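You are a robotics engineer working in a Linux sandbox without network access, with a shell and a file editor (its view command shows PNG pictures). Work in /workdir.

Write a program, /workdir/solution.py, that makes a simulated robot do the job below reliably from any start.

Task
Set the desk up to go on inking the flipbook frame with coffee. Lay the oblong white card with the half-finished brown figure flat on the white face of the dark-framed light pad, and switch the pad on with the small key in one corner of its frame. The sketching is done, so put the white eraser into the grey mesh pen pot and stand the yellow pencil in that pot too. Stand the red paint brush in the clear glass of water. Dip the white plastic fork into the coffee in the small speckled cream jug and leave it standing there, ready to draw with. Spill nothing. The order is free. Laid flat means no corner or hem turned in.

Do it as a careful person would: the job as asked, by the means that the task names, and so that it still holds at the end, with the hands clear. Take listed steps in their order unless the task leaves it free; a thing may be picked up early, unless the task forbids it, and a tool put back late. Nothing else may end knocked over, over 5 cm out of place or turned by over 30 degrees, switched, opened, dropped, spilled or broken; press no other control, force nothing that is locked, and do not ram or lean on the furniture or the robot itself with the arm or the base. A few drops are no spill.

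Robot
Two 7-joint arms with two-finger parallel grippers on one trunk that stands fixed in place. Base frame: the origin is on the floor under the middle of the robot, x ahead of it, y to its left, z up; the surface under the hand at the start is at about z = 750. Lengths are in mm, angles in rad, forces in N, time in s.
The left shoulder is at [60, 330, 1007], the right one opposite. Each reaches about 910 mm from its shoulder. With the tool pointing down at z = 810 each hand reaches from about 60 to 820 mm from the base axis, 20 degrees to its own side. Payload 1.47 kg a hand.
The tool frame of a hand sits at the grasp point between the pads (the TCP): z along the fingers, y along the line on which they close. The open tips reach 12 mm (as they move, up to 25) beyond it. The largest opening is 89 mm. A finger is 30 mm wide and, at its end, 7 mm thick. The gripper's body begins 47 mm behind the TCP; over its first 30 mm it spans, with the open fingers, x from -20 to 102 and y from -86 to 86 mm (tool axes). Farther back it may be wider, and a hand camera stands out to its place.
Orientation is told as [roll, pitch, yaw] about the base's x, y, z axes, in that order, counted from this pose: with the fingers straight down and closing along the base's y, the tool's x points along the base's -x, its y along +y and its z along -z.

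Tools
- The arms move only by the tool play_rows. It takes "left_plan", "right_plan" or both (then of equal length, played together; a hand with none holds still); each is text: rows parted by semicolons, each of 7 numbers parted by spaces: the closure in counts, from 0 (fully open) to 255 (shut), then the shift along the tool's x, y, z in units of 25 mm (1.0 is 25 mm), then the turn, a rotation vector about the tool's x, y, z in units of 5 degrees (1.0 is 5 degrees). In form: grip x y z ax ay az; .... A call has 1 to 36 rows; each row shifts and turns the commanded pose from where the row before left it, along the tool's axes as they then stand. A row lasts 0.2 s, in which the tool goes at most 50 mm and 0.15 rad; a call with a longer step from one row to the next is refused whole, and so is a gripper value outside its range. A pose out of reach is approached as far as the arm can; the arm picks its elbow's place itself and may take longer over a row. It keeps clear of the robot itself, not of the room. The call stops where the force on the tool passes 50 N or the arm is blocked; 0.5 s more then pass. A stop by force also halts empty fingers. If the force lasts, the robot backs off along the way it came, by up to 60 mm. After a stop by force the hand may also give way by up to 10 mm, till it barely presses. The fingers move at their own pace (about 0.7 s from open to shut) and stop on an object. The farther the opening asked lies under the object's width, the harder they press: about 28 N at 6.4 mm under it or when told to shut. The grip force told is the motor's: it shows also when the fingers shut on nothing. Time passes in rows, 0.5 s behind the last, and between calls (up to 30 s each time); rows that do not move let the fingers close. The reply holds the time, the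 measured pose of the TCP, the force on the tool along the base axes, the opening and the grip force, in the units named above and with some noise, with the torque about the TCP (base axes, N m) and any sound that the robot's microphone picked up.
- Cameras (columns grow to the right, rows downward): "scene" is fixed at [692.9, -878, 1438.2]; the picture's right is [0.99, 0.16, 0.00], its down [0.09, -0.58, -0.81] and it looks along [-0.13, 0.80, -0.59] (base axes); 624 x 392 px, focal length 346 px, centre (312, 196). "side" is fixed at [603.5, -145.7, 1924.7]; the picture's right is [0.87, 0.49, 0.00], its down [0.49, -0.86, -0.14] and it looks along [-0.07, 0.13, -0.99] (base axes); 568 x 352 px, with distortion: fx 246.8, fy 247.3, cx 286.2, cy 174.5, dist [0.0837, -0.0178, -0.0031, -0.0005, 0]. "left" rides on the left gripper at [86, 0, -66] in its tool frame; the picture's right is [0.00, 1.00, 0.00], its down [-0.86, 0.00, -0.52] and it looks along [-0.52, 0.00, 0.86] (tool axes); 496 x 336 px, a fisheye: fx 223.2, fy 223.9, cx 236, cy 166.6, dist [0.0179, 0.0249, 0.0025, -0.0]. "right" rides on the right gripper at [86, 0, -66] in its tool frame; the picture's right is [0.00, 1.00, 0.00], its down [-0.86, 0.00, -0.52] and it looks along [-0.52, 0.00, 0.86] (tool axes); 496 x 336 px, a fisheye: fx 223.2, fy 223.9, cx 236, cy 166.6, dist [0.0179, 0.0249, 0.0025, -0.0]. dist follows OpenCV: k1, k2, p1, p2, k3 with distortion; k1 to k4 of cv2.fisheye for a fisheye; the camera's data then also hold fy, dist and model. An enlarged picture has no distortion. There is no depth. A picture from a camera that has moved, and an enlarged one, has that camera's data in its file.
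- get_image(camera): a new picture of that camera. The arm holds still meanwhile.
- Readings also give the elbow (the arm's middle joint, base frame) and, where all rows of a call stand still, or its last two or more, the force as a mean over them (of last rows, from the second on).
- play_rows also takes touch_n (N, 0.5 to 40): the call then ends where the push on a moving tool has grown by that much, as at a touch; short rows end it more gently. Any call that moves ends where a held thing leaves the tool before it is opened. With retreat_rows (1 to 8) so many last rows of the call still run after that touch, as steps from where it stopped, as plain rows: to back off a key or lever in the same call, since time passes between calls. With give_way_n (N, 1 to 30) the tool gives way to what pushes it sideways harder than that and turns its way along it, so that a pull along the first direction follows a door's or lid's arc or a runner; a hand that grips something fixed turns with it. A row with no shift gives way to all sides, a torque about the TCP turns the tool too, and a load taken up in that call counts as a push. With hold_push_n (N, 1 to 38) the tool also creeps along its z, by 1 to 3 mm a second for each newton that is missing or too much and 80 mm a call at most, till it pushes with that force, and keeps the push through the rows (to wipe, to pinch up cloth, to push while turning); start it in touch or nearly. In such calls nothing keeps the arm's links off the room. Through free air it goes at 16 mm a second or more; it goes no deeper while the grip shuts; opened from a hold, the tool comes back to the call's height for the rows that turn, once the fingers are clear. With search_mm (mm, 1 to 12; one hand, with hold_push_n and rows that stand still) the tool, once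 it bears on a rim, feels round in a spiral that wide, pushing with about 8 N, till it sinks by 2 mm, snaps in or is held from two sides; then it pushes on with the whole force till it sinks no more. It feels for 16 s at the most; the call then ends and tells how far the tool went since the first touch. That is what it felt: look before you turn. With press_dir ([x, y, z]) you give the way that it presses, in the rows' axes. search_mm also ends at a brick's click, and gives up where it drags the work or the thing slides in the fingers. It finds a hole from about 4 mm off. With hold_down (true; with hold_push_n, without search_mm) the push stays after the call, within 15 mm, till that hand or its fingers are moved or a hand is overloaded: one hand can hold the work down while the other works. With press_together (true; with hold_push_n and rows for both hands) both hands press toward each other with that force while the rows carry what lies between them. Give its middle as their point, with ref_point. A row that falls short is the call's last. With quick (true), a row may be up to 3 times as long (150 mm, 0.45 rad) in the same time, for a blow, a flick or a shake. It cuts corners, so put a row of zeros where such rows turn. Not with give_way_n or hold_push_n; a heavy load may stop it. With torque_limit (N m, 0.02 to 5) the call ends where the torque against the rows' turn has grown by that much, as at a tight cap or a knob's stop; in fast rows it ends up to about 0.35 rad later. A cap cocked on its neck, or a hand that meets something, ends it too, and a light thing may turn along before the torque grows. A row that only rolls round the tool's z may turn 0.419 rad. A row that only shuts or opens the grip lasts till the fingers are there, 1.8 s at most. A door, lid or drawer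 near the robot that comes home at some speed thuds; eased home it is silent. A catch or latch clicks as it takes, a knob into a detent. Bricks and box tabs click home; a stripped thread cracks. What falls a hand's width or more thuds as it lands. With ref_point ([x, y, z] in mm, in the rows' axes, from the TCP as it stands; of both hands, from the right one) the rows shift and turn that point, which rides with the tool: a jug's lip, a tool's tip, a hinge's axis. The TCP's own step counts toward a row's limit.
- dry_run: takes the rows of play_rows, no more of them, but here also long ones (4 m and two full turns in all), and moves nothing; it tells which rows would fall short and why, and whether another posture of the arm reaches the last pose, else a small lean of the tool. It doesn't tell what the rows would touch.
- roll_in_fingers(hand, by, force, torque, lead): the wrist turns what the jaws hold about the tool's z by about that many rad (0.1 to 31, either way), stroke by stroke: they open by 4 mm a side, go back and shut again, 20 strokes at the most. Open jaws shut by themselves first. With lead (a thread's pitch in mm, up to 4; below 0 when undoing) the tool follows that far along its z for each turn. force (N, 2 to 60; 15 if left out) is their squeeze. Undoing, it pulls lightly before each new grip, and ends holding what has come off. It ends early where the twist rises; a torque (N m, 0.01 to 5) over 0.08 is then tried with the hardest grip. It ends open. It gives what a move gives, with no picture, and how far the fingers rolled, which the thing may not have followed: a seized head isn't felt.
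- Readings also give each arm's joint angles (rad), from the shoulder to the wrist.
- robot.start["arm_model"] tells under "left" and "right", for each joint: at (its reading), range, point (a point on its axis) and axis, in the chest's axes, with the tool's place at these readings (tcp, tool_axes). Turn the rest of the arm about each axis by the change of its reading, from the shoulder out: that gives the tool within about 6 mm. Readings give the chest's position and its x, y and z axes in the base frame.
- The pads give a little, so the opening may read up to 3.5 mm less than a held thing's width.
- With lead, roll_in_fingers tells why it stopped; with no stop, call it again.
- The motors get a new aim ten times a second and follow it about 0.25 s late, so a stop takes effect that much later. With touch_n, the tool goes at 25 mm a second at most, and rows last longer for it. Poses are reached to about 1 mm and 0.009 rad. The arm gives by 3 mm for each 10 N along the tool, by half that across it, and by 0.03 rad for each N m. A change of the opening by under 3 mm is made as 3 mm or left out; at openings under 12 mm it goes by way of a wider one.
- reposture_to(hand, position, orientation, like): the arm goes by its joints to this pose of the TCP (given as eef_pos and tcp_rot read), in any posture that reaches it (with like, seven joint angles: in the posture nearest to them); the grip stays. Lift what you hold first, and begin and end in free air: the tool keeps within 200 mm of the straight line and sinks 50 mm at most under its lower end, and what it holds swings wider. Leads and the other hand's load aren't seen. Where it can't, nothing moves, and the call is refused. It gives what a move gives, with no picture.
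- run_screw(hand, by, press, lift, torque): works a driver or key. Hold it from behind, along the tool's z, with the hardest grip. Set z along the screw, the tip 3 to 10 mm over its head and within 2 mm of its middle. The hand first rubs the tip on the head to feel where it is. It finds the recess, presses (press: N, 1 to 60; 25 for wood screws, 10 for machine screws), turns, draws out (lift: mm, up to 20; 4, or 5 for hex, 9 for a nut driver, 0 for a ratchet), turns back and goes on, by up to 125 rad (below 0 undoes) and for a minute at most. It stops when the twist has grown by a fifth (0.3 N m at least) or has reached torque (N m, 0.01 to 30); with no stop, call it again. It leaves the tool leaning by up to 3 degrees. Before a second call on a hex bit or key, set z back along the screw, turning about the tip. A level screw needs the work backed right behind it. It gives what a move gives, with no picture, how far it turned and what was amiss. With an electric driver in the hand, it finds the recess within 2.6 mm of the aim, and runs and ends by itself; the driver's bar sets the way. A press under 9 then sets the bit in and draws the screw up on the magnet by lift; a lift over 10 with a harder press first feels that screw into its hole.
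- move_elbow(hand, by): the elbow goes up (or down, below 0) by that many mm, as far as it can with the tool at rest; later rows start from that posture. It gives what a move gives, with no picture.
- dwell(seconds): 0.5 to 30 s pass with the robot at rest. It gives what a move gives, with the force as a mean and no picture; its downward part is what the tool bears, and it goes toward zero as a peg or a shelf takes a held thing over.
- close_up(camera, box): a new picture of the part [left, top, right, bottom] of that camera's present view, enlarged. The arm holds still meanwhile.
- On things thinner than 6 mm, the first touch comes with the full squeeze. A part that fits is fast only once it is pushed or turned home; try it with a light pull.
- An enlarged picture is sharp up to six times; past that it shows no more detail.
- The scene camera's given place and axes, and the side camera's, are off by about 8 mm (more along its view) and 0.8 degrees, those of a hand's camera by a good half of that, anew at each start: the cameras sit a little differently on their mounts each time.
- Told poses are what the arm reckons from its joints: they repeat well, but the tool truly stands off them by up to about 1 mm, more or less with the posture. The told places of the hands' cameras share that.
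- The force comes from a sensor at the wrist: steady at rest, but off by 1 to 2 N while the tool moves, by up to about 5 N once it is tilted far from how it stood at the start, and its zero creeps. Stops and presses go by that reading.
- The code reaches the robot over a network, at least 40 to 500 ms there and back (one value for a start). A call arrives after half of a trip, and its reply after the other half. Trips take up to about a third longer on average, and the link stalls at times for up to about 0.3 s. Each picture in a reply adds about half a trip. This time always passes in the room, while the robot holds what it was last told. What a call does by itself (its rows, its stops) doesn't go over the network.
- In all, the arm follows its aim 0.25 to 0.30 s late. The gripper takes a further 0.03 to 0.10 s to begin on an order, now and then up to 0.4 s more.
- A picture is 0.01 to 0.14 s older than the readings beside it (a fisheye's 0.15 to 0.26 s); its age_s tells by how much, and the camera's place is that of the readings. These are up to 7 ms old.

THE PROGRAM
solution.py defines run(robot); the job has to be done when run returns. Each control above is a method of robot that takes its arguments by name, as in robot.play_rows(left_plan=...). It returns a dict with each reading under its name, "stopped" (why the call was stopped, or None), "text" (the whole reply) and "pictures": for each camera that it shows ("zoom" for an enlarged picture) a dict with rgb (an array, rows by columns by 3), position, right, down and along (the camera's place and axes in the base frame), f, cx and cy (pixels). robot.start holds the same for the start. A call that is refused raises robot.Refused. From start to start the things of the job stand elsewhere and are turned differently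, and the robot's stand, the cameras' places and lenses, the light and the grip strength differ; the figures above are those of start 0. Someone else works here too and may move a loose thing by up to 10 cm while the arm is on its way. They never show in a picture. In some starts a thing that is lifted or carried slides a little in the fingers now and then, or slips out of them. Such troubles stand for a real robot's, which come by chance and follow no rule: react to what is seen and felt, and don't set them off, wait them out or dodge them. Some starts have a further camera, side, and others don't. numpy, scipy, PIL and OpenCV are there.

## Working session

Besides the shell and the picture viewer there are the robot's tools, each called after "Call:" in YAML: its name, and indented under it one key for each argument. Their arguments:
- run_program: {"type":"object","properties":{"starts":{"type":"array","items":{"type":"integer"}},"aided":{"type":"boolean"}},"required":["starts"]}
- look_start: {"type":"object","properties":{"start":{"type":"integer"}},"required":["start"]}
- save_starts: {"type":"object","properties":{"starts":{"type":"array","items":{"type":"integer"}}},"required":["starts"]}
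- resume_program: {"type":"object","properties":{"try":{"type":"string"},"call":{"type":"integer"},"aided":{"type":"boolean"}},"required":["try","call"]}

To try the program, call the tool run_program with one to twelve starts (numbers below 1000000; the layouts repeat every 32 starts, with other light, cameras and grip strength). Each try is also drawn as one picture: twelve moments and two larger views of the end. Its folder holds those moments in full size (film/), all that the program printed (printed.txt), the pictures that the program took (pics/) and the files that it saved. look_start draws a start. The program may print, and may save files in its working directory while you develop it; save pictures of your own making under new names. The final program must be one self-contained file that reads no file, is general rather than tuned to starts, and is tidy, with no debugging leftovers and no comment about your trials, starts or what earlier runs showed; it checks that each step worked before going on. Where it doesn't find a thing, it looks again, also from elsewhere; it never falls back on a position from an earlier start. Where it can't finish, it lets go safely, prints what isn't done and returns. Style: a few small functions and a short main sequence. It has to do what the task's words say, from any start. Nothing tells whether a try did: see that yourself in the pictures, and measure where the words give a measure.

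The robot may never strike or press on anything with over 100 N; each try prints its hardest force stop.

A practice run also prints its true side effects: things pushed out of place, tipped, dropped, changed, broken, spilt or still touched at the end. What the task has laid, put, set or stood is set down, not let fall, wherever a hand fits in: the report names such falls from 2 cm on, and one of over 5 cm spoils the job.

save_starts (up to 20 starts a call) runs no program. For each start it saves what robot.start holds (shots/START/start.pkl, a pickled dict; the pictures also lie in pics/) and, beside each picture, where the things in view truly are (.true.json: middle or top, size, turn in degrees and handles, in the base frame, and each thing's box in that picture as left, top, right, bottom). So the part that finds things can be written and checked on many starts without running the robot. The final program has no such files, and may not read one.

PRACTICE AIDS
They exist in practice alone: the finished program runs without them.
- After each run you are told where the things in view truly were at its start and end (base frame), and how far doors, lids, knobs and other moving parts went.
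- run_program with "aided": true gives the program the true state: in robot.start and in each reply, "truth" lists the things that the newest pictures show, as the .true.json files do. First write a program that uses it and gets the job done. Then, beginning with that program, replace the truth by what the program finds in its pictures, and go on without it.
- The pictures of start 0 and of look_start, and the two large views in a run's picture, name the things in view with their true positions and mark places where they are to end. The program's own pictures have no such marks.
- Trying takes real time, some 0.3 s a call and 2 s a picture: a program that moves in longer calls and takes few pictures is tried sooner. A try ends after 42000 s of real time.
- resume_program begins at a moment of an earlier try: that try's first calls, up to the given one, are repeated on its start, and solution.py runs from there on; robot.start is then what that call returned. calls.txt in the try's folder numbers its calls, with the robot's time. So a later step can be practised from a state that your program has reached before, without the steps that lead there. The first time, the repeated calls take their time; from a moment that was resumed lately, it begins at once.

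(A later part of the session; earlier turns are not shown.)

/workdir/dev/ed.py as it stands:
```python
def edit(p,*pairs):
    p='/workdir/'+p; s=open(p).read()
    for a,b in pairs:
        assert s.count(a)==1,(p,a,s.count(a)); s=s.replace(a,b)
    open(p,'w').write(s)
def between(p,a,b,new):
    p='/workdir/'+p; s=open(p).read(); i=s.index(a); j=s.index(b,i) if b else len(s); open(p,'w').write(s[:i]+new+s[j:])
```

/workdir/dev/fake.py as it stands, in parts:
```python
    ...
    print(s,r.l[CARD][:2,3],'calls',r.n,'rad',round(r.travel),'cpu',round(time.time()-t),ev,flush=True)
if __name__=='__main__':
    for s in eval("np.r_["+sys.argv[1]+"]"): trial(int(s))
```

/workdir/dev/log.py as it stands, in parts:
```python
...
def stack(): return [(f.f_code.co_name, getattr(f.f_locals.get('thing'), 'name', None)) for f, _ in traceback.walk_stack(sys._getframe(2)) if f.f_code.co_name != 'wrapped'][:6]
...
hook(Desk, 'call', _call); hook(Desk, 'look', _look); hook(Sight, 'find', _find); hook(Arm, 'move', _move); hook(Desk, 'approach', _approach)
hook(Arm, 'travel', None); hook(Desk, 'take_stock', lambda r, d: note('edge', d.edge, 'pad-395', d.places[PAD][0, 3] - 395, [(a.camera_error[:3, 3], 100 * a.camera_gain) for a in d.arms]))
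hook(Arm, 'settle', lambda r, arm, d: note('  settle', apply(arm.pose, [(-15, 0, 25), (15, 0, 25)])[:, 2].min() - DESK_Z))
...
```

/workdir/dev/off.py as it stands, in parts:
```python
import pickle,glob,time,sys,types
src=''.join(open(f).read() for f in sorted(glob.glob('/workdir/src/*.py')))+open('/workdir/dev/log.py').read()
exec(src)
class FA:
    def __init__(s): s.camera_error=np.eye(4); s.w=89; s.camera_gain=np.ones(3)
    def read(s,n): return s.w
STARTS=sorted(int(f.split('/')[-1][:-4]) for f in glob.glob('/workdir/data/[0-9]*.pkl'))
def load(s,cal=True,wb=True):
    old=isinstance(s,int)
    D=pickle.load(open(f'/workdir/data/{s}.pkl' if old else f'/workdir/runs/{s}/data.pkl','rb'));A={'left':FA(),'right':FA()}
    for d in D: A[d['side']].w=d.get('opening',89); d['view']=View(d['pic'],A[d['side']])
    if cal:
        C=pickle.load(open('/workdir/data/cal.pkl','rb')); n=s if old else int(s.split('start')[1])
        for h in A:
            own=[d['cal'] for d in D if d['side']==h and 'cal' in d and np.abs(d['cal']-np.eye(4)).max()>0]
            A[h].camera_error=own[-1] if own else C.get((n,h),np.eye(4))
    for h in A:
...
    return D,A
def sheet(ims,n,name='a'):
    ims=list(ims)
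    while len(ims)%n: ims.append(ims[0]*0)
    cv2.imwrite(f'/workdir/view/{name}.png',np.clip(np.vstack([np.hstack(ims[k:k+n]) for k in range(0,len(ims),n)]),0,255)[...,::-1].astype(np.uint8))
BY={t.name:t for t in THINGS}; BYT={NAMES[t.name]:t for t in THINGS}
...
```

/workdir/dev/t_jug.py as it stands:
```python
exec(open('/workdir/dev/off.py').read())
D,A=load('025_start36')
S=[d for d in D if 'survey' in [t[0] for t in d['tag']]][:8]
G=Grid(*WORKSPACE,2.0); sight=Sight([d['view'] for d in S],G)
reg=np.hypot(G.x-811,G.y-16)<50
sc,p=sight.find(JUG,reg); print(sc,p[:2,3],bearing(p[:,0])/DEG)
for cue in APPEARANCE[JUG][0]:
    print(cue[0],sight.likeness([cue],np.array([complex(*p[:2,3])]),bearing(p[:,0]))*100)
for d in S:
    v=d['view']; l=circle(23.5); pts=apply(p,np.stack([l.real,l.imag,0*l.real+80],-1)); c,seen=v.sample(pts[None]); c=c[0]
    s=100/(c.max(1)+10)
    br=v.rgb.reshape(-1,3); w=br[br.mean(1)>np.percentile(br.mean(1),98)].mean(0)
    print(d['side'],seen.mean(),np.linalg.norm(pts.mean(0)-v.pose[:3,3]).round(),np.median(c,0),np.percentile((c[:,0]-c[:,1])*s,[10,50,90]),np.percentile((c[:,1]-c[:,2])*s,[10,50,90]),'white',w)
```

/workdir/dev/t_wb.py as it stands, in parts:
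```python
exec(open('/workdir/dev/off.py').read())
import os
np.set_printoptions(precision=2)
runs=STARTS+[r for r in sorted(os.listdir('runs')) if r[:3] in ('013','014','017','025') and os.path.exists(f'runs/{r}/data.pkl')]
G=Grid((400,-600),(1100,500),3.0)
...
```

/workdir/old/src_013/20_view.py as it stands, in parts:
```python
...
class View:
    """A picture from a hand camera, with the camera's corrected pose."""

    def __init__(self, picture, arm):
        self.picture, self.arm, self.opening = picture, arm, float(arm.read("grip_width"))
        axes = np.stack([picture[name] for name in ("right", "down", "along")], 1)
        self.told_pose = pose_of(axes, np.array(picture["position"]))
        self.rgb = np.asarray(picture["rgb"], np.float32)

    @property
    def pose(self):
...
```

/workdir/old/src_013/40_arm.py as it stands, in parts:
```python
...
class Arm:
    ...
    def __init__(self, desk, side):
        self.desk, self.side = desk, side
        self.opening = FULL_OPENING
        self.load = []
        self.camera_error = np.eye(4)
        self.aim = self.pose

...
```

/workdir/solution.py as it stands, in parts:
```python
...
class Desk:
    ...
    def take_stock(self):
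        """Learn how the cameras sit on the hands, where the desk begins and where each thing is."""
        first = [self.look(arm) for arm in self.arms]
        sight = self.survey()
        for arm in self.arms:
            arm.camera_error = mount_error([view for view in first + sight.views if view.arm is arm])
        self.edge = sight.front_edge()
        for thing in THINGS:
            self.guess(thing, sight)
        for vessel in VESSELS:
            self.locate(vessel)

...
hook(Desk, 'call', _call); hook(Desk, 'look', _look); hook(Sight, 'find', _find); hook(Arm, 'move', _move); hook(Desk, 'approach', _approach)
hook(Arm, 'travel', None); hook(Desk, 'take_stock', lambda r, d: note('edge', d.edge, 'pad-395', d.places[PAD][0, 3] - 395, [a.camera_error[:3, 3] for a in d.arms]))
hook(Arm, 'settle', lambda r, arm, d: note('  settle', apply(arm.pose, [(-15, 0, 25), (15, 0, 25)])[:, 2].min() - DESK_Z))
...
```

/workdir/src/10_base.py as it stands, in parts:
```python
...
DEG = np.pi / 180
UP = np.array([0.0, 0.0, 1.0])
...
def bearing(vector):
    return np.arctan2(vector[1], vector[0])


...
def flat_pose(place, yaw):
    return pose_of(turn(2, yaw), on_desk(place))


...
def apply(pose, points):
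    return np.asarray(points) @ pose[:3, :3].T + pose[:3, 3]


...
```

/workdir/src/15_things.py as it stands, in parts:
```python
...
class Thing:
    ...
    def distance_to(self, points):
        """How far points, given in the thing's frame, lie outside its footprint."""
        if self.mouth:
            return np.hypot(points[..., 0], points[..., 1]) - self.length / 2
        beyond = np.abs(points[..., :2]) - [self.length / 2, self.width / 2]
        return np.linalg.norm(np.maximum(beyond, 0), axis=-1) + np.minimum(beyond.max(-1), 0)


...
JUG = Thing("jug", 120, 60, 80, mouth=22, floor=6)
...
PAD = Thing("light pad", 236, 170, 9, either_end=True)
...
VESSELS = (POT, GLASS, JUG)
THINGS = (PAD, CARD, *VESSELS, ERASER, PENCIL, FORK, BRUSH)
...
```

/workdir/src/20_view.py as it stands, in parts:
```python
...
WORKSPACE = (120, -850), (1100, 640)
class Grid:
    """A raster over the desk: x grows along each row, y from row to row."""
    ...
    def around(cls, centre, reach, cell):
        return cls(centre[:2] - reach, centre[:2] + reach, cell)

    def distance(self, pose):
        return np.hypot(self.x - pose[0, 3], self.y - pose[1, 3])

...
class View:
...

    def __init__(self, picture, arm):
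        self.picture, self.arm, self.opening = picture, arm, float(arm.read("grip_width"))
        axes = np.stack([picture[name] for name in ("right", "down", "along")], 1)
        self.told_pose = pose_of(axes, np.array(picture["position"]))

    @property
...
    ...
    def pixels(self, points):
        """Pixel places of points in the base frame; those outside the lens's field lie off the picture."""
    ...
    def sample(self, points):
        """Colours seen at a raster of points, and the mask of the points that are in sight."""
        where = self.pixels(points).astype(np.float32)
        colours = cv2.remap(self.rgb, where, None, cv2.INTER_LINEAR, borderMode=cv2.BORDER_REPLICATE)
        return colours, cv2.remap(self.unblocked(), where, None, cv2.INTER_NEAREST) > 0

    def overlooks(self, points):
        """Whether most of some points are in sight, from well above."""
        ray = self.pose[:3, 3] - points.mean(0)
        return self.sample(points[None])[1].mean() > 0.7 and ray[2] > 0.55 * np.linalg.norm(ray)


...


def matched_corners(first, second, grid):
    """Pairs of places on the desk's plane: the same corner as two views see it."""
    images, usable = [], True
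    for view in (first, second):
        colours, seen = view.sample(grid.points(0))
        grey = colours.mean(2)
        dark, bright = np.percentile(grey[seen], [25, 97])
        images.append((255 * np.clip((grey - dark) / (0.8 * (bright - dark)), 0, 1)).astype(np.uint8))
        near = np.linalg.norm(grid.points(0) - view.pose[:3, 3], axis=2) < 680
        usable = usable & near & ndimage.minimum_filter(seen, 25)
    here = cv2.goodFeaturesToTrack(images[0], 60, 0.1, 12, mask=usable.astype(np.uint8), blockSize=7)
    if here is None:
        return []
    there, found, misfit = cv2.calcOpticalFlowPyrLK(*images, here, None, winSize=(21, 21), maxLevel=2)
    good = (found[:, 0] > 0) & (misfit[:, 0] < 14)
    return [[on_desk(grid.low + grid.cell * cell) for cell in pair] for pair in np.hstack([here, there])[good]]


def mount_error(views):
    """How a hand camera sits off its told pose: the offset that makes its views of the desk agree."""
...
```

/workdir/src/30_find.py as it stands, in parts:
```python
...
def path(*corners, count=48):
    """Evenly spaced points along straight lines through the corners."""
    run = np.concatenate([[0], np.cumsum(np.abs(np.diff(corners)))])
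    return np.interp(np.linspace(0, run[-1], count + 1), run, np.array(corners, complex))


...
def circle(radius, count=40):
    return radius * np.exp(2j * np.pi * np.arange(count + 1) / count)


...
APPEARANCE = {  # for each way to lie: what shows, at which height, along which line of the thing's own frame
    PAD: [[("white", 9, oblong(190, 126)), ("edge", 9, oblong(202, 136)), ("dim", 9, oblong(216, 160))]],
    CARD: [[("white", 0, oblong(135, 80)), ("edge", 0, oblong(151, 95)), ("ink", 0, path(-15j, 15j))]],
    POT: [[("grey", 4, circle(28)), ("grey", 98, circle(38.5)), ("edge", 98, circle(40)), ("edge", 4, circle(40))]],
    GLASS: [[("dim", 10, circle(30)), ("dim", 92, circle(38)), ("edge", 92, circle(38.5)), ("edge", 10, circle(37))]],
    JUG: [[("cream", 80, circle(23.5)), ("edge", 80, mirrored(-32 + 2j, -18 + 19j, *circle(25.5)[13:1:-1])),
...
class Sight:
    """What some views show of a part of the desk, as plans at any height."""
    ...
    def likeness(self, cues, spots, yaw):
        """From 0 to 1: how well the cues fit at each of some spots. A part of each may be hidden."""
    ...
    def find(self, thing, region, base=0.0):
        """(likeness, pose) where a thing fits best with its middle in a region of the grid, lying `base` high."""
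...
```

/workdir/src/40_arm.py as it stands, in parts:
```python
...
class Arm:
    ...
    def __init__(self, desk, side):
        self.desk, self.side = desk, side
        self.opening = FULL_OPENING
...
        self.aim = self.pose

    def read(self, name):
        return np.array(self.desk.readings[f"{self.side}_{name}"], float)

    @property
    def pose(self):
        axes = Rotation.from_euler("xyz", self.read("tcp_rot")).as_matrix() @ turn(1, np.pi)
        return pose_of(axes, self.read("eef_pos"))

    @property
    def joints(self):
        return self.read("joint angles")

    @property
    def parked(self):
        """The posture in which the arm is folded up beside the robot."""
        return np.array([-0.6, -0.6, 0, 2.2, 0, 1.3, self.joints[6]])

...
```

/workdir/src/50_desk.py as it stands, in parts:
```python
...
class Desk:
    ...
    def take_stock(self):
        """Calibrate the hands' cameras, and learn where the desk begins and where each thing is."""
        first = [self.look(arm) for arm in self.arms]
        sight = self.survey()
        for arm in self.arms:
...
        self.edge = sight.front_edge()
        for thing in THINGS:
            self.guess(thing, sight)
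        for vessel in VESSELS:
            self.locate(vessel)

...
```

```bash
cd /workdir && sed -n '/#31\]/,$p' runs/025_start42/notes.txt
```

```text
[306s c177 #31] find glass locate 0.26 [ 553.  -467.4   -3.5] 
[306s c177 #31] is_home brush True
[314s c182 #32] find pen pot locate 0.63 [401.6 266.8   4.3] 
[314s c182 #32] is_home pencil False
[320s c185 #33] find pencil locate 0.72 [ 446.  -114.4   89. ] 
[329s c188 #33] PLAN ('carry_home', 'pencil') right tilt 42.0 pen 1.25 [ 1.3  0.7 -0.6  1.7 -0.2  1.4  2.4]
[330s c190 #34] find pencil confirm 0.69 [ 447.6 -111.4   89.1] 
[334s c192 #34]   move touch_down  [-0.2 -0.7 -0.1] F [ 0.  -0.1 -0.1] w 29.1
[341s c199 #34]   settle -0.12
[343s c200 #34]   move pick_up  [ 0.5 -0.5  0.9] F [-0.6  0.2  2.7] w 8.0
[346s c201 #34] HEARD heard: thud
[346s c201 #34] FAILED move stopped in row 14 (right hand): the held thing left the tool; the commanded pose is now the measured one
[353s c205 #35] find pen pot locate 0.67 [403.6 264.8   2.9] 
[353s c205 #35] is_home pencil False
[357s c208 #36] find pencil locate 0.72 [395.4  76.  103. ] 
[361s c211 #37] find pencil locate 0.73 [395.4  75.4 103.1] 
[366s c213 #37] PLAN ('carry_home', 'pencil') left tilt 55.0 pen 0.41 [ 1.1  1.  -0.3  1.2 -0.2  1.9  2.6]
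[367s c215 #38] find pencil confirm 0.67 [400.   75.  102.9] 
[371s c217 #38]   move touch_down  [-0.2  0.3 -1.1] F [-2.2  0.9  2. ] w 29.6
[380s c225 #38]   settle -0.59
[381s c226 #38]   move pick_up  [-0.3 -0.7  0.7] F [-1.9  0.1  4.9] w 8.0
[384s c227 #38] FAILED move stopped in row 9 (left hand): the held thing left the tool; the commanded pose is now the measured one
[390s c231 #39] find pen pot locate 0.69 [403.2 264.8  -2.9] 
[390s c231 #39] is_home pencil False
[394s c234 #40] find pencil locate 0.71 [398.7  39.1  99.3] 
[401s c236 #40] PLAN ('carry_home', 'pencil') left tilt 42.0 pen 1.16 [ 1.1  0.8 -0.2  1.4 -0.2  1.7  2.7]
[402s c238 #41] find pencil confirm 0.66 [403.1  39.5  99.6] 
[406s c240 #41]   move touch_down  [ 0.2 -0.1  0.4] F [-1.9  0.8  1.5] w 29.6
[415s c249 #41]   settle -0.6
[417s c250 #41]   move pick_up  [ 0.4 -0.8  1.7] F [-2.1  0.3  4.3] w 8.0
[423s c253 #42] find pen pot confirm 0.04 [409.2 264.8   0.3] 
[433s c255 #42]   move put_down  [-0.4  0.5 -0.3] F [-1.9  0.7  1.4] w 8.0
[436s c257 #42] FAILED stow the pen pot is no longer where it was
[440s c258 #42]   move let_go  [-0.   0.1  0.3] F [-2.   0.8  1.2] w 30.1
[446s c262 #43] find pen pot locate 0.66 [401.2 267.2  -2.9] 
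[446s c262 #43] is_home pencil False
[450s c265 #44] find pencil locate 0.74 [394.7  40.5  99.7] 
[457s c267 #44] PLAN ('carry_home', 'pencil') left tilt 42.0 pen 1.16 [ 1.1  0.8 -0.3  1.4 -0.1  1.7  2.6]
[458s c269 #45] find pencil confirm 0.67 [399.7  40.5  99.7] 
[463s c271 #45]   move touch_down  [ 0.5 -0.3  0.2] F [-1.9  0.4  1.4] w 29.6
[472s c280 #45]   settle -0.4
[474s c281 #45]   move pick_up  [ 0.7 -0.7  1.5] F [-2.5  0.7  4.1] w 8.3
[481s c284 #46] find pen pot confirm 0.09 [408.6 267.6  -0.9] 
[489s c286 #46]   move stand_in touch [ 1.3 -2.4  5.6] F [2.2 0.3 0.1] w 8.0
[490s c288 #47] find pen pot confirm 0.28 [407.6 271.8   3. ] 
[492s c289 #47]   move stand_in touch [-18.8  31.5   7.6] F [2.1 0.6 0.3] w 8.0
[501s c295 #48] find pen pot locate 0.45 [405.2 267.2   4. ] 
[501s c295 #48] is_home pencil True
[507s c298 #49] find card locate 0.98 [658.  -73.6  89.9] 
[507s c298 #49] card_on_pad  -221.56
[520s c302 #49] PLAN ('slide_card', None) right tilt 6.0 pen 0.21 [ 0.3  0.8  0.2  1.4 -0.2  0.9 -2.6]
[522s c304 #50] find card confirm 0.98 [662.2 -70.4  89.9] 
[526s c306 #50]   move slide_card touch [ 0.9 -0.1  5.2] F [ 0.2 -0.3  0.5] w 60.8
[542s c312 #51] find card locate 0.97 [348.8 -72.4  93. ] 
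[542s c312 #51] card_on_pad  -411.75
[548s c314 #51] PLAN ('carry_card', None) left tilt 51.0 pen 0.74 [ 1.   0.1  0.2  2.3 -1.2  0.9  0.6]
[551s c317 #52] find card confirm 0.93 [347.  -68.6 -87.4] 
[556s c319 #52]   move carry_card  [0.1 0.1 0.7] F [-0.5  1.9 -0.6] w 48.3
[558s c320 #52]   move carry_card  [0.2 0.3 0.9] F [-0.1  1.7 -0.7] w 1.6
[578s c330 #53] find card locate 0.9 [726.  122.6  89.5] 
[582s c333 #54] find card locate 0.88 [725.8 122.4  89.3] 
[582s c333 #54] card_on_pad  -21.35
[584s c335 #54] PLAN ('slide_card', None) left tilt 6.0 pen 0.21 [ 0.3  1.  -0.1  1.   0.   1.1  0.3]
[586s c337 #55] find card confirm 0.82 [726.6 121.8  89.4] 
[592s c339 #55]   move slide_card touch [ 0.7 -0.9  4.2] F [0.1 0.4 0.5] w 61.1
[600s c345 #56] find card locate 0.91 [723.  168.2  89.3] 
[600s c345 #56] card_on_pad  18.62
[603s c348 #57] find light pad locate 0.85 [722.2 167.4  89.5] 
[603s c348 #57] shows_pad_lit  True
[608s c351 #58] find pen pot locate 0.46 [405.2 267.2   3.9] 
[608s c351 #58] is_home eraser True
[622s c358 #59] find jug locate 0.8 [794.4 -55.4  21.9] 
[622s c358 #59] is_home fork True
[631s c363 #60] find glass locate 0.26 [ 552.2 -467.    -3.5] 
[631s c363 #60] is_home brush True
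[636s c367 #61] find pen pot locate 0.47 [403.6 264.6 178.7] 
[636s c367 #61] is_home pencil True
[640s c370 #62] find card locate 0.91 [722.8 168.4  89.5] 
[640s c370 #62] card_on_pad  19.34
[643s c371 #62] cpu 119.38 wall 1400.79
```

```bash
cd /workdir && grep -n "gain" src/*.py | head; python - <<'EOF'
exec(open('/workdir/dev/ed.py').read())
if 'white_balance' not in open('src/20_view.py').read():
    edit('src/20_view.py',
    ('''    """A picture from a hand camera, with the camera's corrected pose."""''','''    """A picture from a hand camera, with the camera's pose and colour cast corrected."""'''),
    ('''        self.rgb = np.asarray(picture["rgb"], np.float32)

''','''
    @property
    def rgb(self):
        return np.minimum(self.picture["rgb"] * self.arm.camera_gain, 255).astype(np.float32)

'''),
    ('''def matched_corners(''','''def white_balance(views):
    """Gains for red, green and blue with which one camera's views show the paper on the desk white."""
    points = Grid(*WORKSPACE, 4.0).points(0)
    colours = np.concatenate([colours[seen] for colours, seen in (view.sample(points) for view in views)])
    weakest, strongest = colours.min(1), colours.max(1)
    paper = colours[(weakest > 120) & (strongest < 250) & (weakest > 0.78 * strongest)]
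    gain = views[0].arm.camera_gain / np.median(paper / paper.mean(1, keepdims=True), axis=0)
    return gain / gain.min()


def matched_corners('''))
    edit('src/40_arm.py',("self.camera_error = np.eye(4)","self.camera_error, self.camera_gain = np.eye(4), np.ones(3)"))
    edit('src/50_desk.py',('''            arm.camera_error = mount_error([view for view in first + sight.views if view.arm is arm])
''','''            views = [view for view in first + sight.views if view.arm is arm]
            arm.camera_error, arm.camera_gain = mount_error(views), white_balance(views)
'''),("Learn how the cameras sit on the hands, where","Calibrate the hands' cameras, and learn where"))
    edit('dev/off.py',("s.w=89","s.w=89; s.camera_gain=np.ones(3)"),("    return D,A","""    for h in A:
        vs=[d['view'] for d in D if d['side']==h and (d['tag']=='survey' or 'survey' in [t[0] for t in d['tag']])][:4]
        if vs and wb: A[h].camera_gain=white_balance(vs)
    return D,A"""),("cal=True","cal=True,wb=True"))
    edit('dev/log.py',("[a.camera_error[:3, 3] for a in d.arms]","[(a.camera_error[:3, 3], 100 * a.camera_gain) for a in d.arms]"))
EOF
cat > dev/t_reg.py <<'EOF'
"""Scores of the finder on all recorded looks: python t_reg.py out.pkl [nowb]"""
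import os
os.environ['OMP_NUM_THREADS']=os.environ['OPENBLAS_NUM_THREADS']='1'
exec(open('/workdir/dev/off.py').read())
from multiprocessing import Pool
cv2.setNumThreads(1)
WB='nowb' not in sys.argv
def one(r):
    D,A=load(r,wb=WB); out=[]
    S=[d for d in D if 'survey' in [t[0] for t in d['tag']]][:8]
    if len(S)<8: return out
    first={}
    for i,d in enumerate(D):
        tag=dict(d['tag'][::-1]); kind='confirm' if 'confirm' in tag else 'locate' if 'locate' in tag and 'survey' not in tag else None
        if not kind or i+1>=len(D): continue
        th=BY[tag[kind]]; last=D[i+1]['places'][th.name] if kind=='locate' else d['places'][th.name]
        G=Grid.around(last[:,3],25+0.6*th.length,1.0)
        base=9*(th is not PAD and PAD.distance_to(apply(np.linalg.inv(d['places']['light pad']),last[:3,3]))<0)
        sc,p=Sight([d['view']],G).find(th,G.distance(last)<20,base)
        if kind=='locate': first.setdefault(th,last)
        if kind=='confirm' and not d['view'].overlooks(apply(last,0.8*th.outline+th.height*UP)): continue
        out.append((r,i,kind,th.name,sc))
    G=Grid(*WORKSPACE,2.0); sight=Sight([d['view'] for d in S],G); e=D[-1]['edge']
    for th,last in first.items():
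        room=(G.x>e-5)&(G.x<e+720); near=G.distance(last)<110
        out.append((r,0,'survey',th.name,sight.find(th,room&near)[0]/max(sight.find(th,room&~near)[0],.01)))
    return out
if __name__=='__main__':
    runs=[r for r in sorted(os.listdir('runs')) if r[:3]>='013' and os.path.exists(f'runs/{r}/data.pkl')]
    R=sum(Pool(os.cpu_count()).map(one,runs,1),[]); pickle.dump(R,open(sys.argv[1],'wb'))
    for kind in ('survey','locate','confirm'):
        for th in THINGS:
            L=sorted((x for x in R if x[2]==kind and x[3]==th.name),key=lambda x:x[4])
            if L: print(kind,th.name,len(L),'med %.2f'%L[len(L)//2][4],' '.join(f'{x[4]:.2f}({x[0].replace("_start","/")}#{x[1]})' for x in L[:5]))
EOF
nproc; time python dev/t_reg.py /tmp/wb.pkl
```

```text
src/10_base.py:23:    """A step did not work out; it may be tried again after a new look."""
src/40_arm.py:82:        """Postures to pass on the way to `goal`. Away from both ends the arm has to gain room, by `growth` a rad."""
2
survey light pad 19 med 2.55 1.92(017/17#0) 2.16(014/3#0) 2.21(017/19#0) 2.26(025/44#0) 2.46(025/38#0)
survey card 19 med 2.07 1.69(014/15#0) 1.72(014/13#0) 1.72(017/13#0) 1.87(017/17#0) 1.94(014/7#0)
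survey pen pot 19 med 9.87 5.54(014/3#0) 7.00(014/16#0) 7.45(017/17#0) 8.60(025/43#0) 9.14(017/18#0)
survey glass 19 med 0.95 0.52(025/43#0) 0.67(017/14#0) 0.68(014/14#0) 0.72(017/1#0) 0.75(017/19#0)
survey jug 19 med 2.56 0.43(025/36#0) 1.74(017/19#0) 1.87(025/43#0) 1.96(025/42#0) 2.03(017/18#0)
survey eraser 19 med 6.36 3.33(017/17#0) 3.46(025/41#0) 4.22(014/3#0) 4.58(014/16#0) 4.91(014/14#0)
survey pencil 19 med 47.90 1.17(014/16#0) 29.72(025/36#0) 32.47(025/43#0) 37.56(025/37#0) 39.18(014/7#0)
survey fork 18 med 3.19 2.29(014/16#0) 2.56(014/14#0) 2.69(017/14#0) 2.82(025/42#0) 2.91(014/13#0)
survey brush 19 med 65.88 29.68(025/41#0) 44.08(017/1#0) 60.72(014/16#0) 62.95(025/44#0) 63.75(014/3#0)
locate light pad 63 med 0.83 0.73(014/3#23) 0.74(014/13#47) 0.77(014/13#48) 0.77(014/15#11) 0.77(025/42#13)
locate card 87 med 0.98 0.69(014/13#44) 0.77(014/16#41) 0.78(014/13#42) 0.78(014/16#43) 0.82(014/13#46)
locate pen pot 141 med 0.64 0.00(014/13#50) 0.40(014/13#59) 0.42(014/13#61) 0.42(014/13#32) 0.43(025/37#52)
locate glass 94 med 0.32 0.01(014/3#86) 0.01(014/3#66) 0.20(025/36#62) 0.20(014/16#46) 0.21(014/16#23)
locate jug 86 med 0.83 0.05(025/36#85) 0.05(025/36#47) 0.05(025/36#21) 0.06(025/36#12) 0.12(025/36#38)
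locate eraser 19 med 0.89 0.82(017/17#14) 0.83(025/41#16) 0.86(025/36#34) 0.88(014/16#14) 0.88(017/19#14)
locate pencil 28 med 0.69 0.45(025/37#21) 0.50(025/38#36) 0.55(025/36#64) 0.59(014/7#36) 0.60(025/43#25)
locate fork 23 med 0.96 0.78(017/14#25) 0.78(014/14#25) 0.89(025/38#30) 0.95(025/42#21) 0.95(017/17#31)
locate brush 34 med 0.74 0.71(017/18#34) 0.72(014/14#19) 0.72(017/14#19) 0.72(017/19#25) 0.72(014/15#28)
confirm card 43 med 0.95 0.56(014/13#45) 0.59(014/15#54) 0.68(014/16#42) 0.70(014/7#46) 0.75(017/13#50)
confirm pen pot 50 med 0.50 0.05(025/42#42) 0.09(025/42#46) 0.30(025/37#24) 0.34(025/38#38) 0.36(017/17#22)
confirm glass 28 med 0.18 0.11(014/3#47) 0.12(014/16#21) 0.14(014/15#34) 0.15(025/38#26) 0.15(025/36#61)
confirm jug 14 med 0.79 0.53(017/19#22) 0.63(025/37#43) 0.69(017/19#21) 0.71(025/37#38) 0.71(025/37#42)
confirm eraser 19 med 0.87 0.70(025/41#17) 0.77(017/17#15) 0.82(025/36#35) 0.84(025/43#17) 0.85(025/38#17)
confirm pencil 25 med 0.66 0.43(025/37#22) 0.53(025/43#26) 0.54(025/36#65) 0.57(025/44#35) 0.58(014/7#37)
confirm fork 23 med 0.95 0.77(017/14#26) 0.78(014/14#26) 0.90(025/38#31) 0.94(017/18#20) 0.94(025/42#22)
confirm brush 31 med 0.74 0.00(025/44#22) 0.62(017/18#29) 0.64(017/18#32) 0.67(014/15#29) 0.69(014/3#42)
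real	5m40.531s
user	10m38.248s
sys	0m4.107s
```

```bash
cd /workdir && python dev/t_jug.py; python - <<'EOF'
exec(open('/workdir/dev/off.py').read())
ims=[]
for r,i in (('025_start42',42),('025_start42',46),('025_start37',38),('025_start37',39),('025_start42',48),('025_start42',61)):
    D,A=load(r); v=D[i]['view']; print(v.arm.camera_gain*100, D[i]['tag'][:3]); ims.append(cv2.resize(v.rgb,(660,448)))
sheet(ims,3)
EOF
sed -n '/#35\]/,/#44\]/p' runs/025_start37/notes.txt
```

```text
0.70123243 [806.6   1.4] 86.03916223547863
cream [97.2]
edge [72.4]
cream [99.5]
left 1.0 512.0 [214.3 209.3 193.7] [0.  2.3 5.5] [ 0.6  6.9 17.5] white [251.7 251.1 251.2]
left 1.0 369.0 [177.3 171.1 151. ] [3.1 4.  4.7] [ 9.4 11.3 12.8] white [nan nan nan]
left 1.0 524.0 [84.8 81.1 64.5] [2.9 3.9 6.6] [ 4.  10.4 19.1] white [254.5 254.3 254. ]
left 0.0 662.0 [1.2 2.2 3. ] [-8.1 -8.1 -8.1] [-5.9 -5.9 -5.9] white [197.6 195.3 194.4]
right 1.0 516.0 [168.5 163.5 149.5] [2.4 3.3 4.6] [ 7.1 10.5 13.4] white [211.9 211.9 212.7]
right 1.0 377.0 [169.1 161.2 141.2] [2.3 3.6 4.7] [ 9.6 10.9 13.2] white [224.6 224.5 225. ]
right 1.0 538.0 [162.9 159.2 144. ] [1.7 3.1 4.9] [ 7.5 10.6 13.7] white [227.2 227.  227.6]
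right 0.0 672.0 [2. 2. 1.] [-0.1 -0.1 -0.1] [8.5 8.5 8.5] white [183.5 182.5 179.8]
[102.  101.4 100. ] [('confirm', 'pen pot'), ('stand_in', 'pencil'), ('carry_home', 'pencil')]
[102.  101.4 100. ] [('confirm', 'pen pot'), ('stand_in', 'pencil'), ('carry_home', 'pencil')]
[102.3 100.1 100. ] [('confirm', 'jug'), ('stand_in', 'fork'), ('carry_home', 'fork')]
[102.3 100.1 100. ] [('look_at', None), ('locate', 'jug'), ('is_home', 'fork')]
[102.  101.4 100. ] [('look_at', None), ('locate', 'pen pot'), ('is_home', 'pencil')]
[102.  101.4 100. ] [('look_at', None), ('locate', 'pen pot'), ('is_home', 'pencil')]
[347s c188 #35] find jug locate 0.97 [ 615.8 -230.   -89.2] 
[347s c188 #35] is_home fork False
[355s c192 #36] find fork locate 0.96 [ 416.6 -291.6   73. ] 
[364s c195 #36] PLAN ('carry_home', 'fork') right tilt 55.0 pen 0.45 [-0.7  0.1  0.1  2.6  1.   1.1 -2.6]
[366s c197 #37] find fork confirm 0.95 [ 417.  -288.6   73.5] 
[370s c199 #37]   move touch_down  [ 0.5  0.5 -0.5] F [ 0.2 -1.1  0.8] w 32.9
[380s c207 #37]   settle -0.21
[382s c208 #37]   move pick_up  [ 0.1 -0.1  1.2] F [-0.4 -1.5  4.9] w 12.9
[389s c211 #38] find jug confirm 0.71 [ 617.4 -212.6  -93.9] 
[399s c213 #38]   move put_down  [-0.1  1.1 -0.4] F [ 0.1 -1.2  0.8] w 12.9
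[403s c215 #38] FAILED stow the jug is no longer where it was
[407s c216 #38]   move let_go  [-0.3  0.4 -0.3] F [ 0.1 -1.   0.6] w 33.1
[414s c220 #39] find jug locate 0.97 [ 615.8 -230.   -89.2] 
[414s c220 #39] is_home fork False
[423s c224 #40] find fork locate 0.96 [ 417.  -293.8   73.5] 
[432s c227 #40] PLAN ('carry_home', 'fork') right tilt 55.0 pen 0.44 [-0.7  0.1  0.1  2.6  1.   1.2 -2.6]
[434s c229 #41] find fork confirm 0.95 [ 417.2 -291.    73.8] 
[439s c231 #41]   move touch_down  [-0.2 -0.4  1.1] F [ 0.3 -1.1  0.7] w 33.1
[450s c240 #41]   settle -0.39
[452s c241 #41]   move pick_up  [-0.4 -0.7  1.9] F [-0.4 -0.8  4.5] w 12.9
[459s c244 #42] find jug confirm 0.71 [ 617.2 -213.   -93.5] 
[466s c246 #42]   move stand_in  [-0.5 -0.5  0.7] F [-0.3  0.4  0.1] w 12.9
[470s c247 #42]   move stand_in touch [-0.1 -0.   8.6] F [-0.2  0.4  0.6] w 12.9
[471s c249 #43] find jug confirm 0.64 [ 617.8 -227.6   86.2] 
[475s c250 #43]   move stand_in  [-0.5  1.   0.2] F [-0.5  0.  -0.1] w 12.9
[484s c256 #44] find jug locate 0.77 [ 616.2 -230.   -81.7] /workdir/dev/t_jug.py:12: RuntimeWarning: Mean of empty slice.
  br=v.rgb.reshape(-1,3); w=br[br.mean(1)>np.percentile(br.mean(1),98)].mean(0)
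numpy/_core/_methods.py:136: RuntimeWarning: invalid value encountered in divide
  ret = um.true_divide(
```

View /workdir/view/a.png

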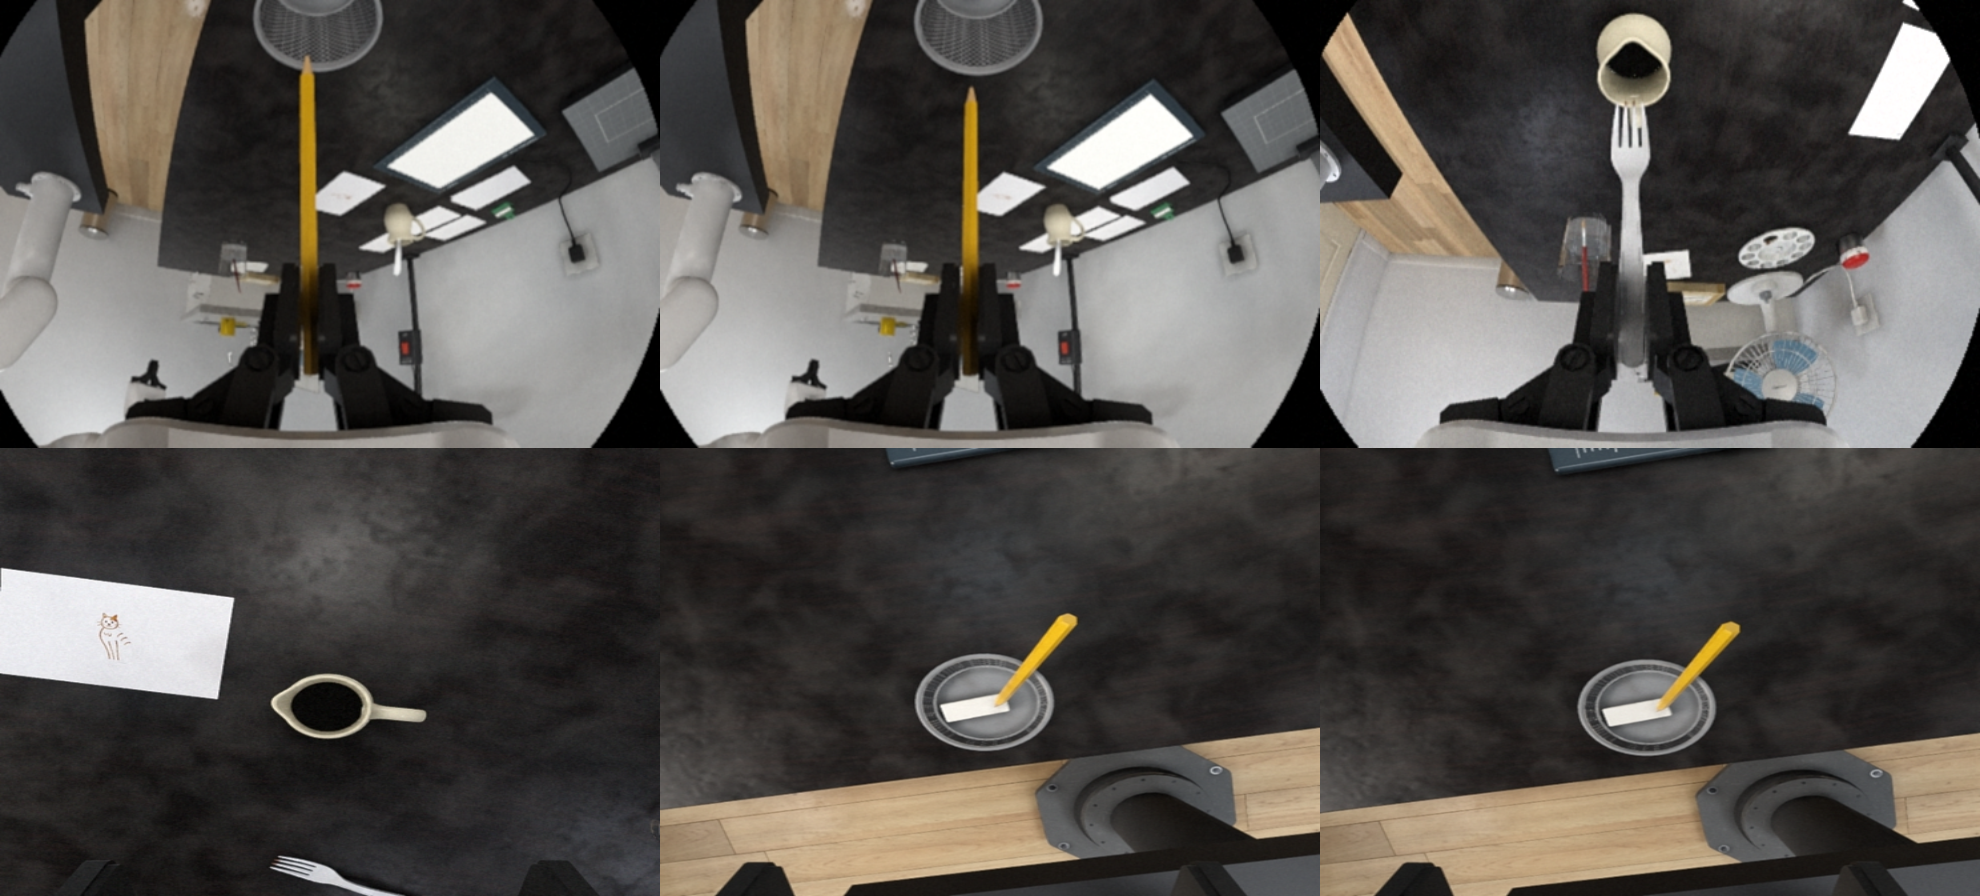

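```bash
cd /workdir && cat > dev/t_reg.py <<'EOF'
"""Scores of the finder on all recorded looks: python t_reg.py things [first run] [code]"""
import os
os.environ['OMP_NUM_THREADS']=os.environ['OPENBLAS_NUM_THREADS']='1'
exec(open('/workdir/dev/off.py').read())
from multiprocessing import Pool
cv2.setNumThreads(1)
things=[BY[n] for n in sys.argv[1].split(',')] if sys.argv[1] else THINGS
if len(sys.argv)>3: exec(sys.argv[3])
def one(r):
    D,A=load(r); out=[]
    S=[d for d in D if 'survey' in [t[0] for t in d['tag']]][:8]
    if len(S)<8: return out
    first={JUG:flat_pose((807,1),1.5)} if r=='025_start36' else {}
    for i,d in enumerate(D):
        tag=dict(d['tag'][::-1]); kind='confirm' if 'confirm' in tag else 'locate' if 'locate' in tag and 'survey' not in tag else None
        if not kind or i+1>=len(D): continue
        th=BY[tag[kind]]; last=D[i+1]['places'][th.name] if kind=='locate' else d['places'][th.name]
        if kind=='locate': first.setdefault(th,last)
        if th not in things or (r=='025_start36' and th is JUG): continue
        if kind=='confirm' and not all(d['view'].overlooks(apply(last,0.8*th.outline+h*UP)) for h in (0,th.height)): continue
        G=Grid.around(last[:,3],45+0.6*th.length,1.0)
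        base=9*(th is not PAD and PAD.distance_to(apply(np.linalg.inv(d['places']['light pad']),last[:3,3]))<0)
        sc,p=Sight([d['view']],G).find(th,G.distance(last)<40,base)
        out.append((r,i,kind,th.name,sc,99 if p is None else np.linalg.norm((p-last)[:2,3])))
    G=Grid(*WORKSPACE,2.0); sight=Sight([d['view'] for d in S],G); e=D[-1]['edge']
    for th,last in first.items():
        if th not in things: continue
        room=(G.x>e-5)&(G.x<e+720); near=G.distance(last)<110
        for v in VESSELS:
            if v is not th and v in first: room&=G.distance(first[v])>(50 if th in VESSELS else 20)
        sc,p=sight.find(th,room&near)
        out.append((r,0,'survey',th.name,sc/max(sight.find(th,room&~near)[0],.01),99 if p is None else np.linalg.norm((p-last)[:2,3])))
    return out
if __name__=='__main__':
    runs=[r for r in sorted(os.listdir('runs')) if r[:3]>=(sys.argv[2:] or ['013'])[0] and os.path.exists(f'runs/{r}/data.pkl')]
    R=sum(Pool(os.cpu_count()).map(one,runs,1),[])
    for kind in ('survey','locate','confirm'):
        for th in THINGS:
            L=sorted((x for x in R if x[2]==kind and x[3]==th.name),key=lambda x:x[4])
            f=lambda L,k:' '.join(f'{x[k]:.2f}({x[0].replace("_start","/")}#{x[1]})' for x in L[:5])
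            if L: print(kind,th.name,len(L),'med %.2f'%L[len(L)//2][4],f(L,4),'\n     shift',f(sorted(L,key=lambda x:-x[5]),5))
EOF
time python dev/t_reg.py jug,glass; python dev/t_reg.py jug 013 'APPEARANCE[JUG][0].append(("edge",80,circle(21.5)))'
```

```text
survey glass 19 med 4.90 2.96(025/43#0) 3.30(025/42#0) 3.48(017/13#0) 3.76(017/1#0) 3.81(014/7#0) 
     shift 4.24(017/1#0) 4.08(025/43#0) 3.85(014/15#0) 3.50(025/37#0) 3.31(025/44#0)
survey jug 19 med 2.56 1.74(017/19#0) 1.87(025/43#0) 1.96(025/42#0) 2.03(017/18#0) 2.04(025/36#0) 
     shift 3.42(014/3#0) 3.00(025/42#0) 2.78(025/38#0) 2.60(025/43#0) 2.53(017/19#0)
locate glass 94 med 0.32 0.02(014/3#86) 0.02(014/3#66) 0.20(025/36#62) 0.20(014/16#46) 0.21(014/16#23) 
     shift 29.71(014/3#86) 23.44(014/3#66) 4.82(017/13#29) 4.31(014/13#60) 4.24(025/37#34)
locate jug 77 med 0.87 0.62(014/3#72) 0.65(014/3#97) 0.70(025/38#34) 0.71(025/38#49) 0.75(014/3#19) 
     shift 10.60(025/38#29) 10.47(014/3#97) 2.00(017/17#30) 1.41(017/17#45) 1.41(014/15#58)
confirm glass 28 med 0.18 0.11(014/3#47) 0.12(014/16#21) 0.14(014/15#34) 0.15(025/38#26) 0.15(025/36#61) 
     shift 5.38(014/7#28) 5.38(014/7#27) 5.09(014/7#32) 5.00(014/15#33) 4.77(014/16#21)
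confirm jug 13 med 0.78 0.53(017/19#22) 0.63(025/37#43) 0.69(017/19#21) 0.71(025/37#38) 0.71(025/37#42) 
     shift 17.47(025/37#38) 17.06(025/37#42) 3.16(025/37#43) 3.03(025/44#43) 2.79(014/15#22)
survey jug 19 med 11.02 5.83(025/36#0) 6.32(017/19#0) 6.65(025/43#0) 8.77(025/42#0) 9.53(014/7#0) 
     shift 2.69(025/38#0) 2.68(025/42#0) 2.60(014/3#0) 2.53(017/19#0) 2.41(017/17#0)
locate jug 77 med 0.80 0.48(014/3#72) 0.52(014/3#97) 0.56(025/38#34) 0.57(025/38#49) 0.57(025/43#48) 
     shift 10.45(014/3#97) 10.40(025/38#29) 2.00(017/17#45) 1.79(017/17#30) 1.46(014/16#31)
confirm jug 13 med 0.57 0.33(017/19#22) 0.34(025/37#42) 0.35(025/37#43) 0.36(025/37#38) 0.53(017/19#21) 
     shift 22.46(025/37#42) 21.46(025/37#38) 3.16(014/15#22) 3.06(014/15#21) 3.03(025/44#43)
real	1m22.978s
user	2m33.423s
sys	0m1.756s
```

```bash
cd /workdir && python dev/t_reg.py jug 013 'c=APPEARANCE[JUG][0]; c[:]=[("cream",80,np.append(path(52,26,count=16),circle(23.5))),c[1],("edge",80,circle(21.5))]'; grep -n "jug" runs/025_start38/notes.txt; grep -n "jug" runs/014_start3/notes.txt | tail -4
```

```text
survey jug 19 med 8.16 4.01(025/43#0) 5.40(017/19#0) 5.53(014/3#0) 5.68(017/17#0) 5.92(025/36#0) 
     shift 3.33(025/42#0) 2.97(014/3#0) 2.69(025/38#0) 2.53(017/19#0) 2.51(025/43#0)
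locate jug 77 med 0.80 0.49(014/3#72) 0.51(014/3#97) 0.57(025/38#34) 0.58(025/38#49) 0.59(025/43#48) 
     shift 10.42(014/3#97) 10.40(025/38#29) 1.79(017/17#30) 1.65(017/17#45) 1.46(014/16#31)
confirm jug 13 med 0.57 0.34(017/19#22) 0.36(025/37#43) 0.38(025/37#42) 0.38(025/37#38) 0.53(017/19#21) 
     shift 22.46(025/37#38) 3.06(014/15#21) 3.03(025/44#43) 2.67(014/15#22) 2.24(025/37#43)
5:[46s c30 #9] find jug take_stock 0.78 [ 896.  -354.4   68.7] 
12:[67s c41 #12] find jug locate 0.87 [ 894.6 -352.    69.8] 
59:[294s c150 #29] find jug locate 0.73 [ 884.2 -351.6   71.5] 
67:[341s c173 #32] find jug confirm 0.11 [ 886.2 -354.2   -0.4] 
70:[354s c178 #33] find jug confirm 0.51 [ 902.6 -353.6   81.6] 
72:[370s c185 #34] find jug locate 0.69 [ 891.8 -352.6   72. ] 
108:[553s c268 #49] find jug locate 0.71 [ 892.2 -352.6   68.4] 
100:[526s c338 #70] find jug confirm 0.41 [ 876.  -365.8   56.4] 
103:[537s c343 #71] find jug confirm 0.23 [ 874.  -365.2   -2.6] 
105:[548s c350 #72] find jug locate 0.62 [ 878.  -365.2   68.1] 
147:[718s c467 #97] find jug locate 0.57 [ 868.  -363.2   47.1] 
```

```bash
cd /workdir && cat > dev/ov.py <<'EOF'
exec(open('/workdir/dev/off.py').read())
def overlay(r,i,th=JUG,S=480):
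    D,A=load(r); d=D[i]; v=d['view']; last=d['places'][th.name]
    G=Grid.around(last[:,3],45+0.6*th.length,1.0); s=Sight([v],G)
    sc,p=s.find(th,G.distance(last)<40)
    print(r,i,d['side'],'cam',v.pose[:3,3],'score %.2f'%sc,p[:2,3],round(bearing(p[:,0])/DEG),[round(float(s.likeness([c],np.array([complex(*p[:2,3])]),bearing(p[:,0]))[0]),2) for c in APPEARANCE[th][0]], 'cal',v.arm.camera_error[:3,3],Rotation.from_matrix(v.arm.camera_error[:3,:3]).as_rotvec()/DEG)
    c=v.pixels(apply(p,(0,0,60))); R=np.linalg.norm(v.pixels(apply(p,[(70,0,80),(0,70,80)]))-c,axis=1).max(); k=S/2/R
    im=cv2.warpAffine(v.rgb,np.array([[k,0,S/2-k*c[0]],[0,k,S/2-k*c[1]]]),(S,S),flags=cv2.INTER_CUBIC)
    for n,h,l in APPEARANCE[th][0]:
        for q in (v.pixels(apply(p,np.stack([l.real,l.imag,0*l.real+h],-1)))-c)*k+S/2: cv2.circle(im,tuple(map(int,q)),1,(255,0,0) if n=='edge' else (0,160,255),-1)
    return im
EOF
python - <<'EOF'
exec(open('/workdir/dev/ov.py').read())
c=APPEARANCE[JUG][0]; c[:]=[("cream",80,np.append(path(52,26,count=16),circle(23.5))),c[1],("edge",80,circle(21.5))]
sheet([overlay(*a) for a in [('025_start38',12),('025_start38',29),('025_start38',32),('025_start38',34),('014_start3',72),('014_start3',97),('025_start37',38),('025_start37',42)]],4)
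EOF
```

```text
025_start38 12 right cam [ 824.7 -352.6 1092. ] score 0.82 [ 894.6 -352. ] 70 [1.0, 0.87, 0.94] cal [-0.2 -0.5  9.7] [-0.  -0.5  0.4]
025_start38 29 right cam [ 823.8 -348.7 1091.4] score 0.81 [ 894.6 -351.6] 70 [1.0, 0.86, 0.94] cal [-0.2 -0.5  9.7] [-0.  -0.5  0.4]
025_start38 32 right cam [ 803.7 -304.1  949.1] score 0.13 [ 896.8 -349. ] -99 [0.56, 0.51, 0.45] cal [-0.2 -0.5  9.7] [-0.  -0.5  0.4]
025_start38 34 right cam [ 812.9 -349.6 1091.2] score 0.57 [ 891.8 -352.6] 72 [0.95, 0.74, 0.8] cal [-0.2 -0.5  9.7] [-0.  -0.5  0.4]
014_start3 72 right cam [ 805.2 -365.1 1107.6] score 0.49 [ 878.4 -364.2] 71 [0.94, 0.66, 0.79] cal [ 3.5 -0.2 -6.6] [-0.1  0.3 -0.2]
014_start3 97 right cam [ 806.5 -366.2 1107.4] score 0.51 [ 878.4 -363.8] 72 [0.95, 0.67, 0.81] cal [ 3.5 -0.2 -6.6] [-0.1  0.3 -0.2]
025_start37 38 right cam [ 617.8 -125.9 1016.7] score 0.38 [ 617.4 -207.6] -92 [0.88, 0.62, 0.7] cal [ 1.8 -0.7 -3.7] [-0.1  0.   0.1]
025_start37 42 right cam [ 617.  -127.2 1017.6] score 0.38 [ 617.4 -229. ] 85 [0.86, 0.6, 0.74] cal [ 1.8 -0.7 -3.7] [-0.1  0.   0.1]
```

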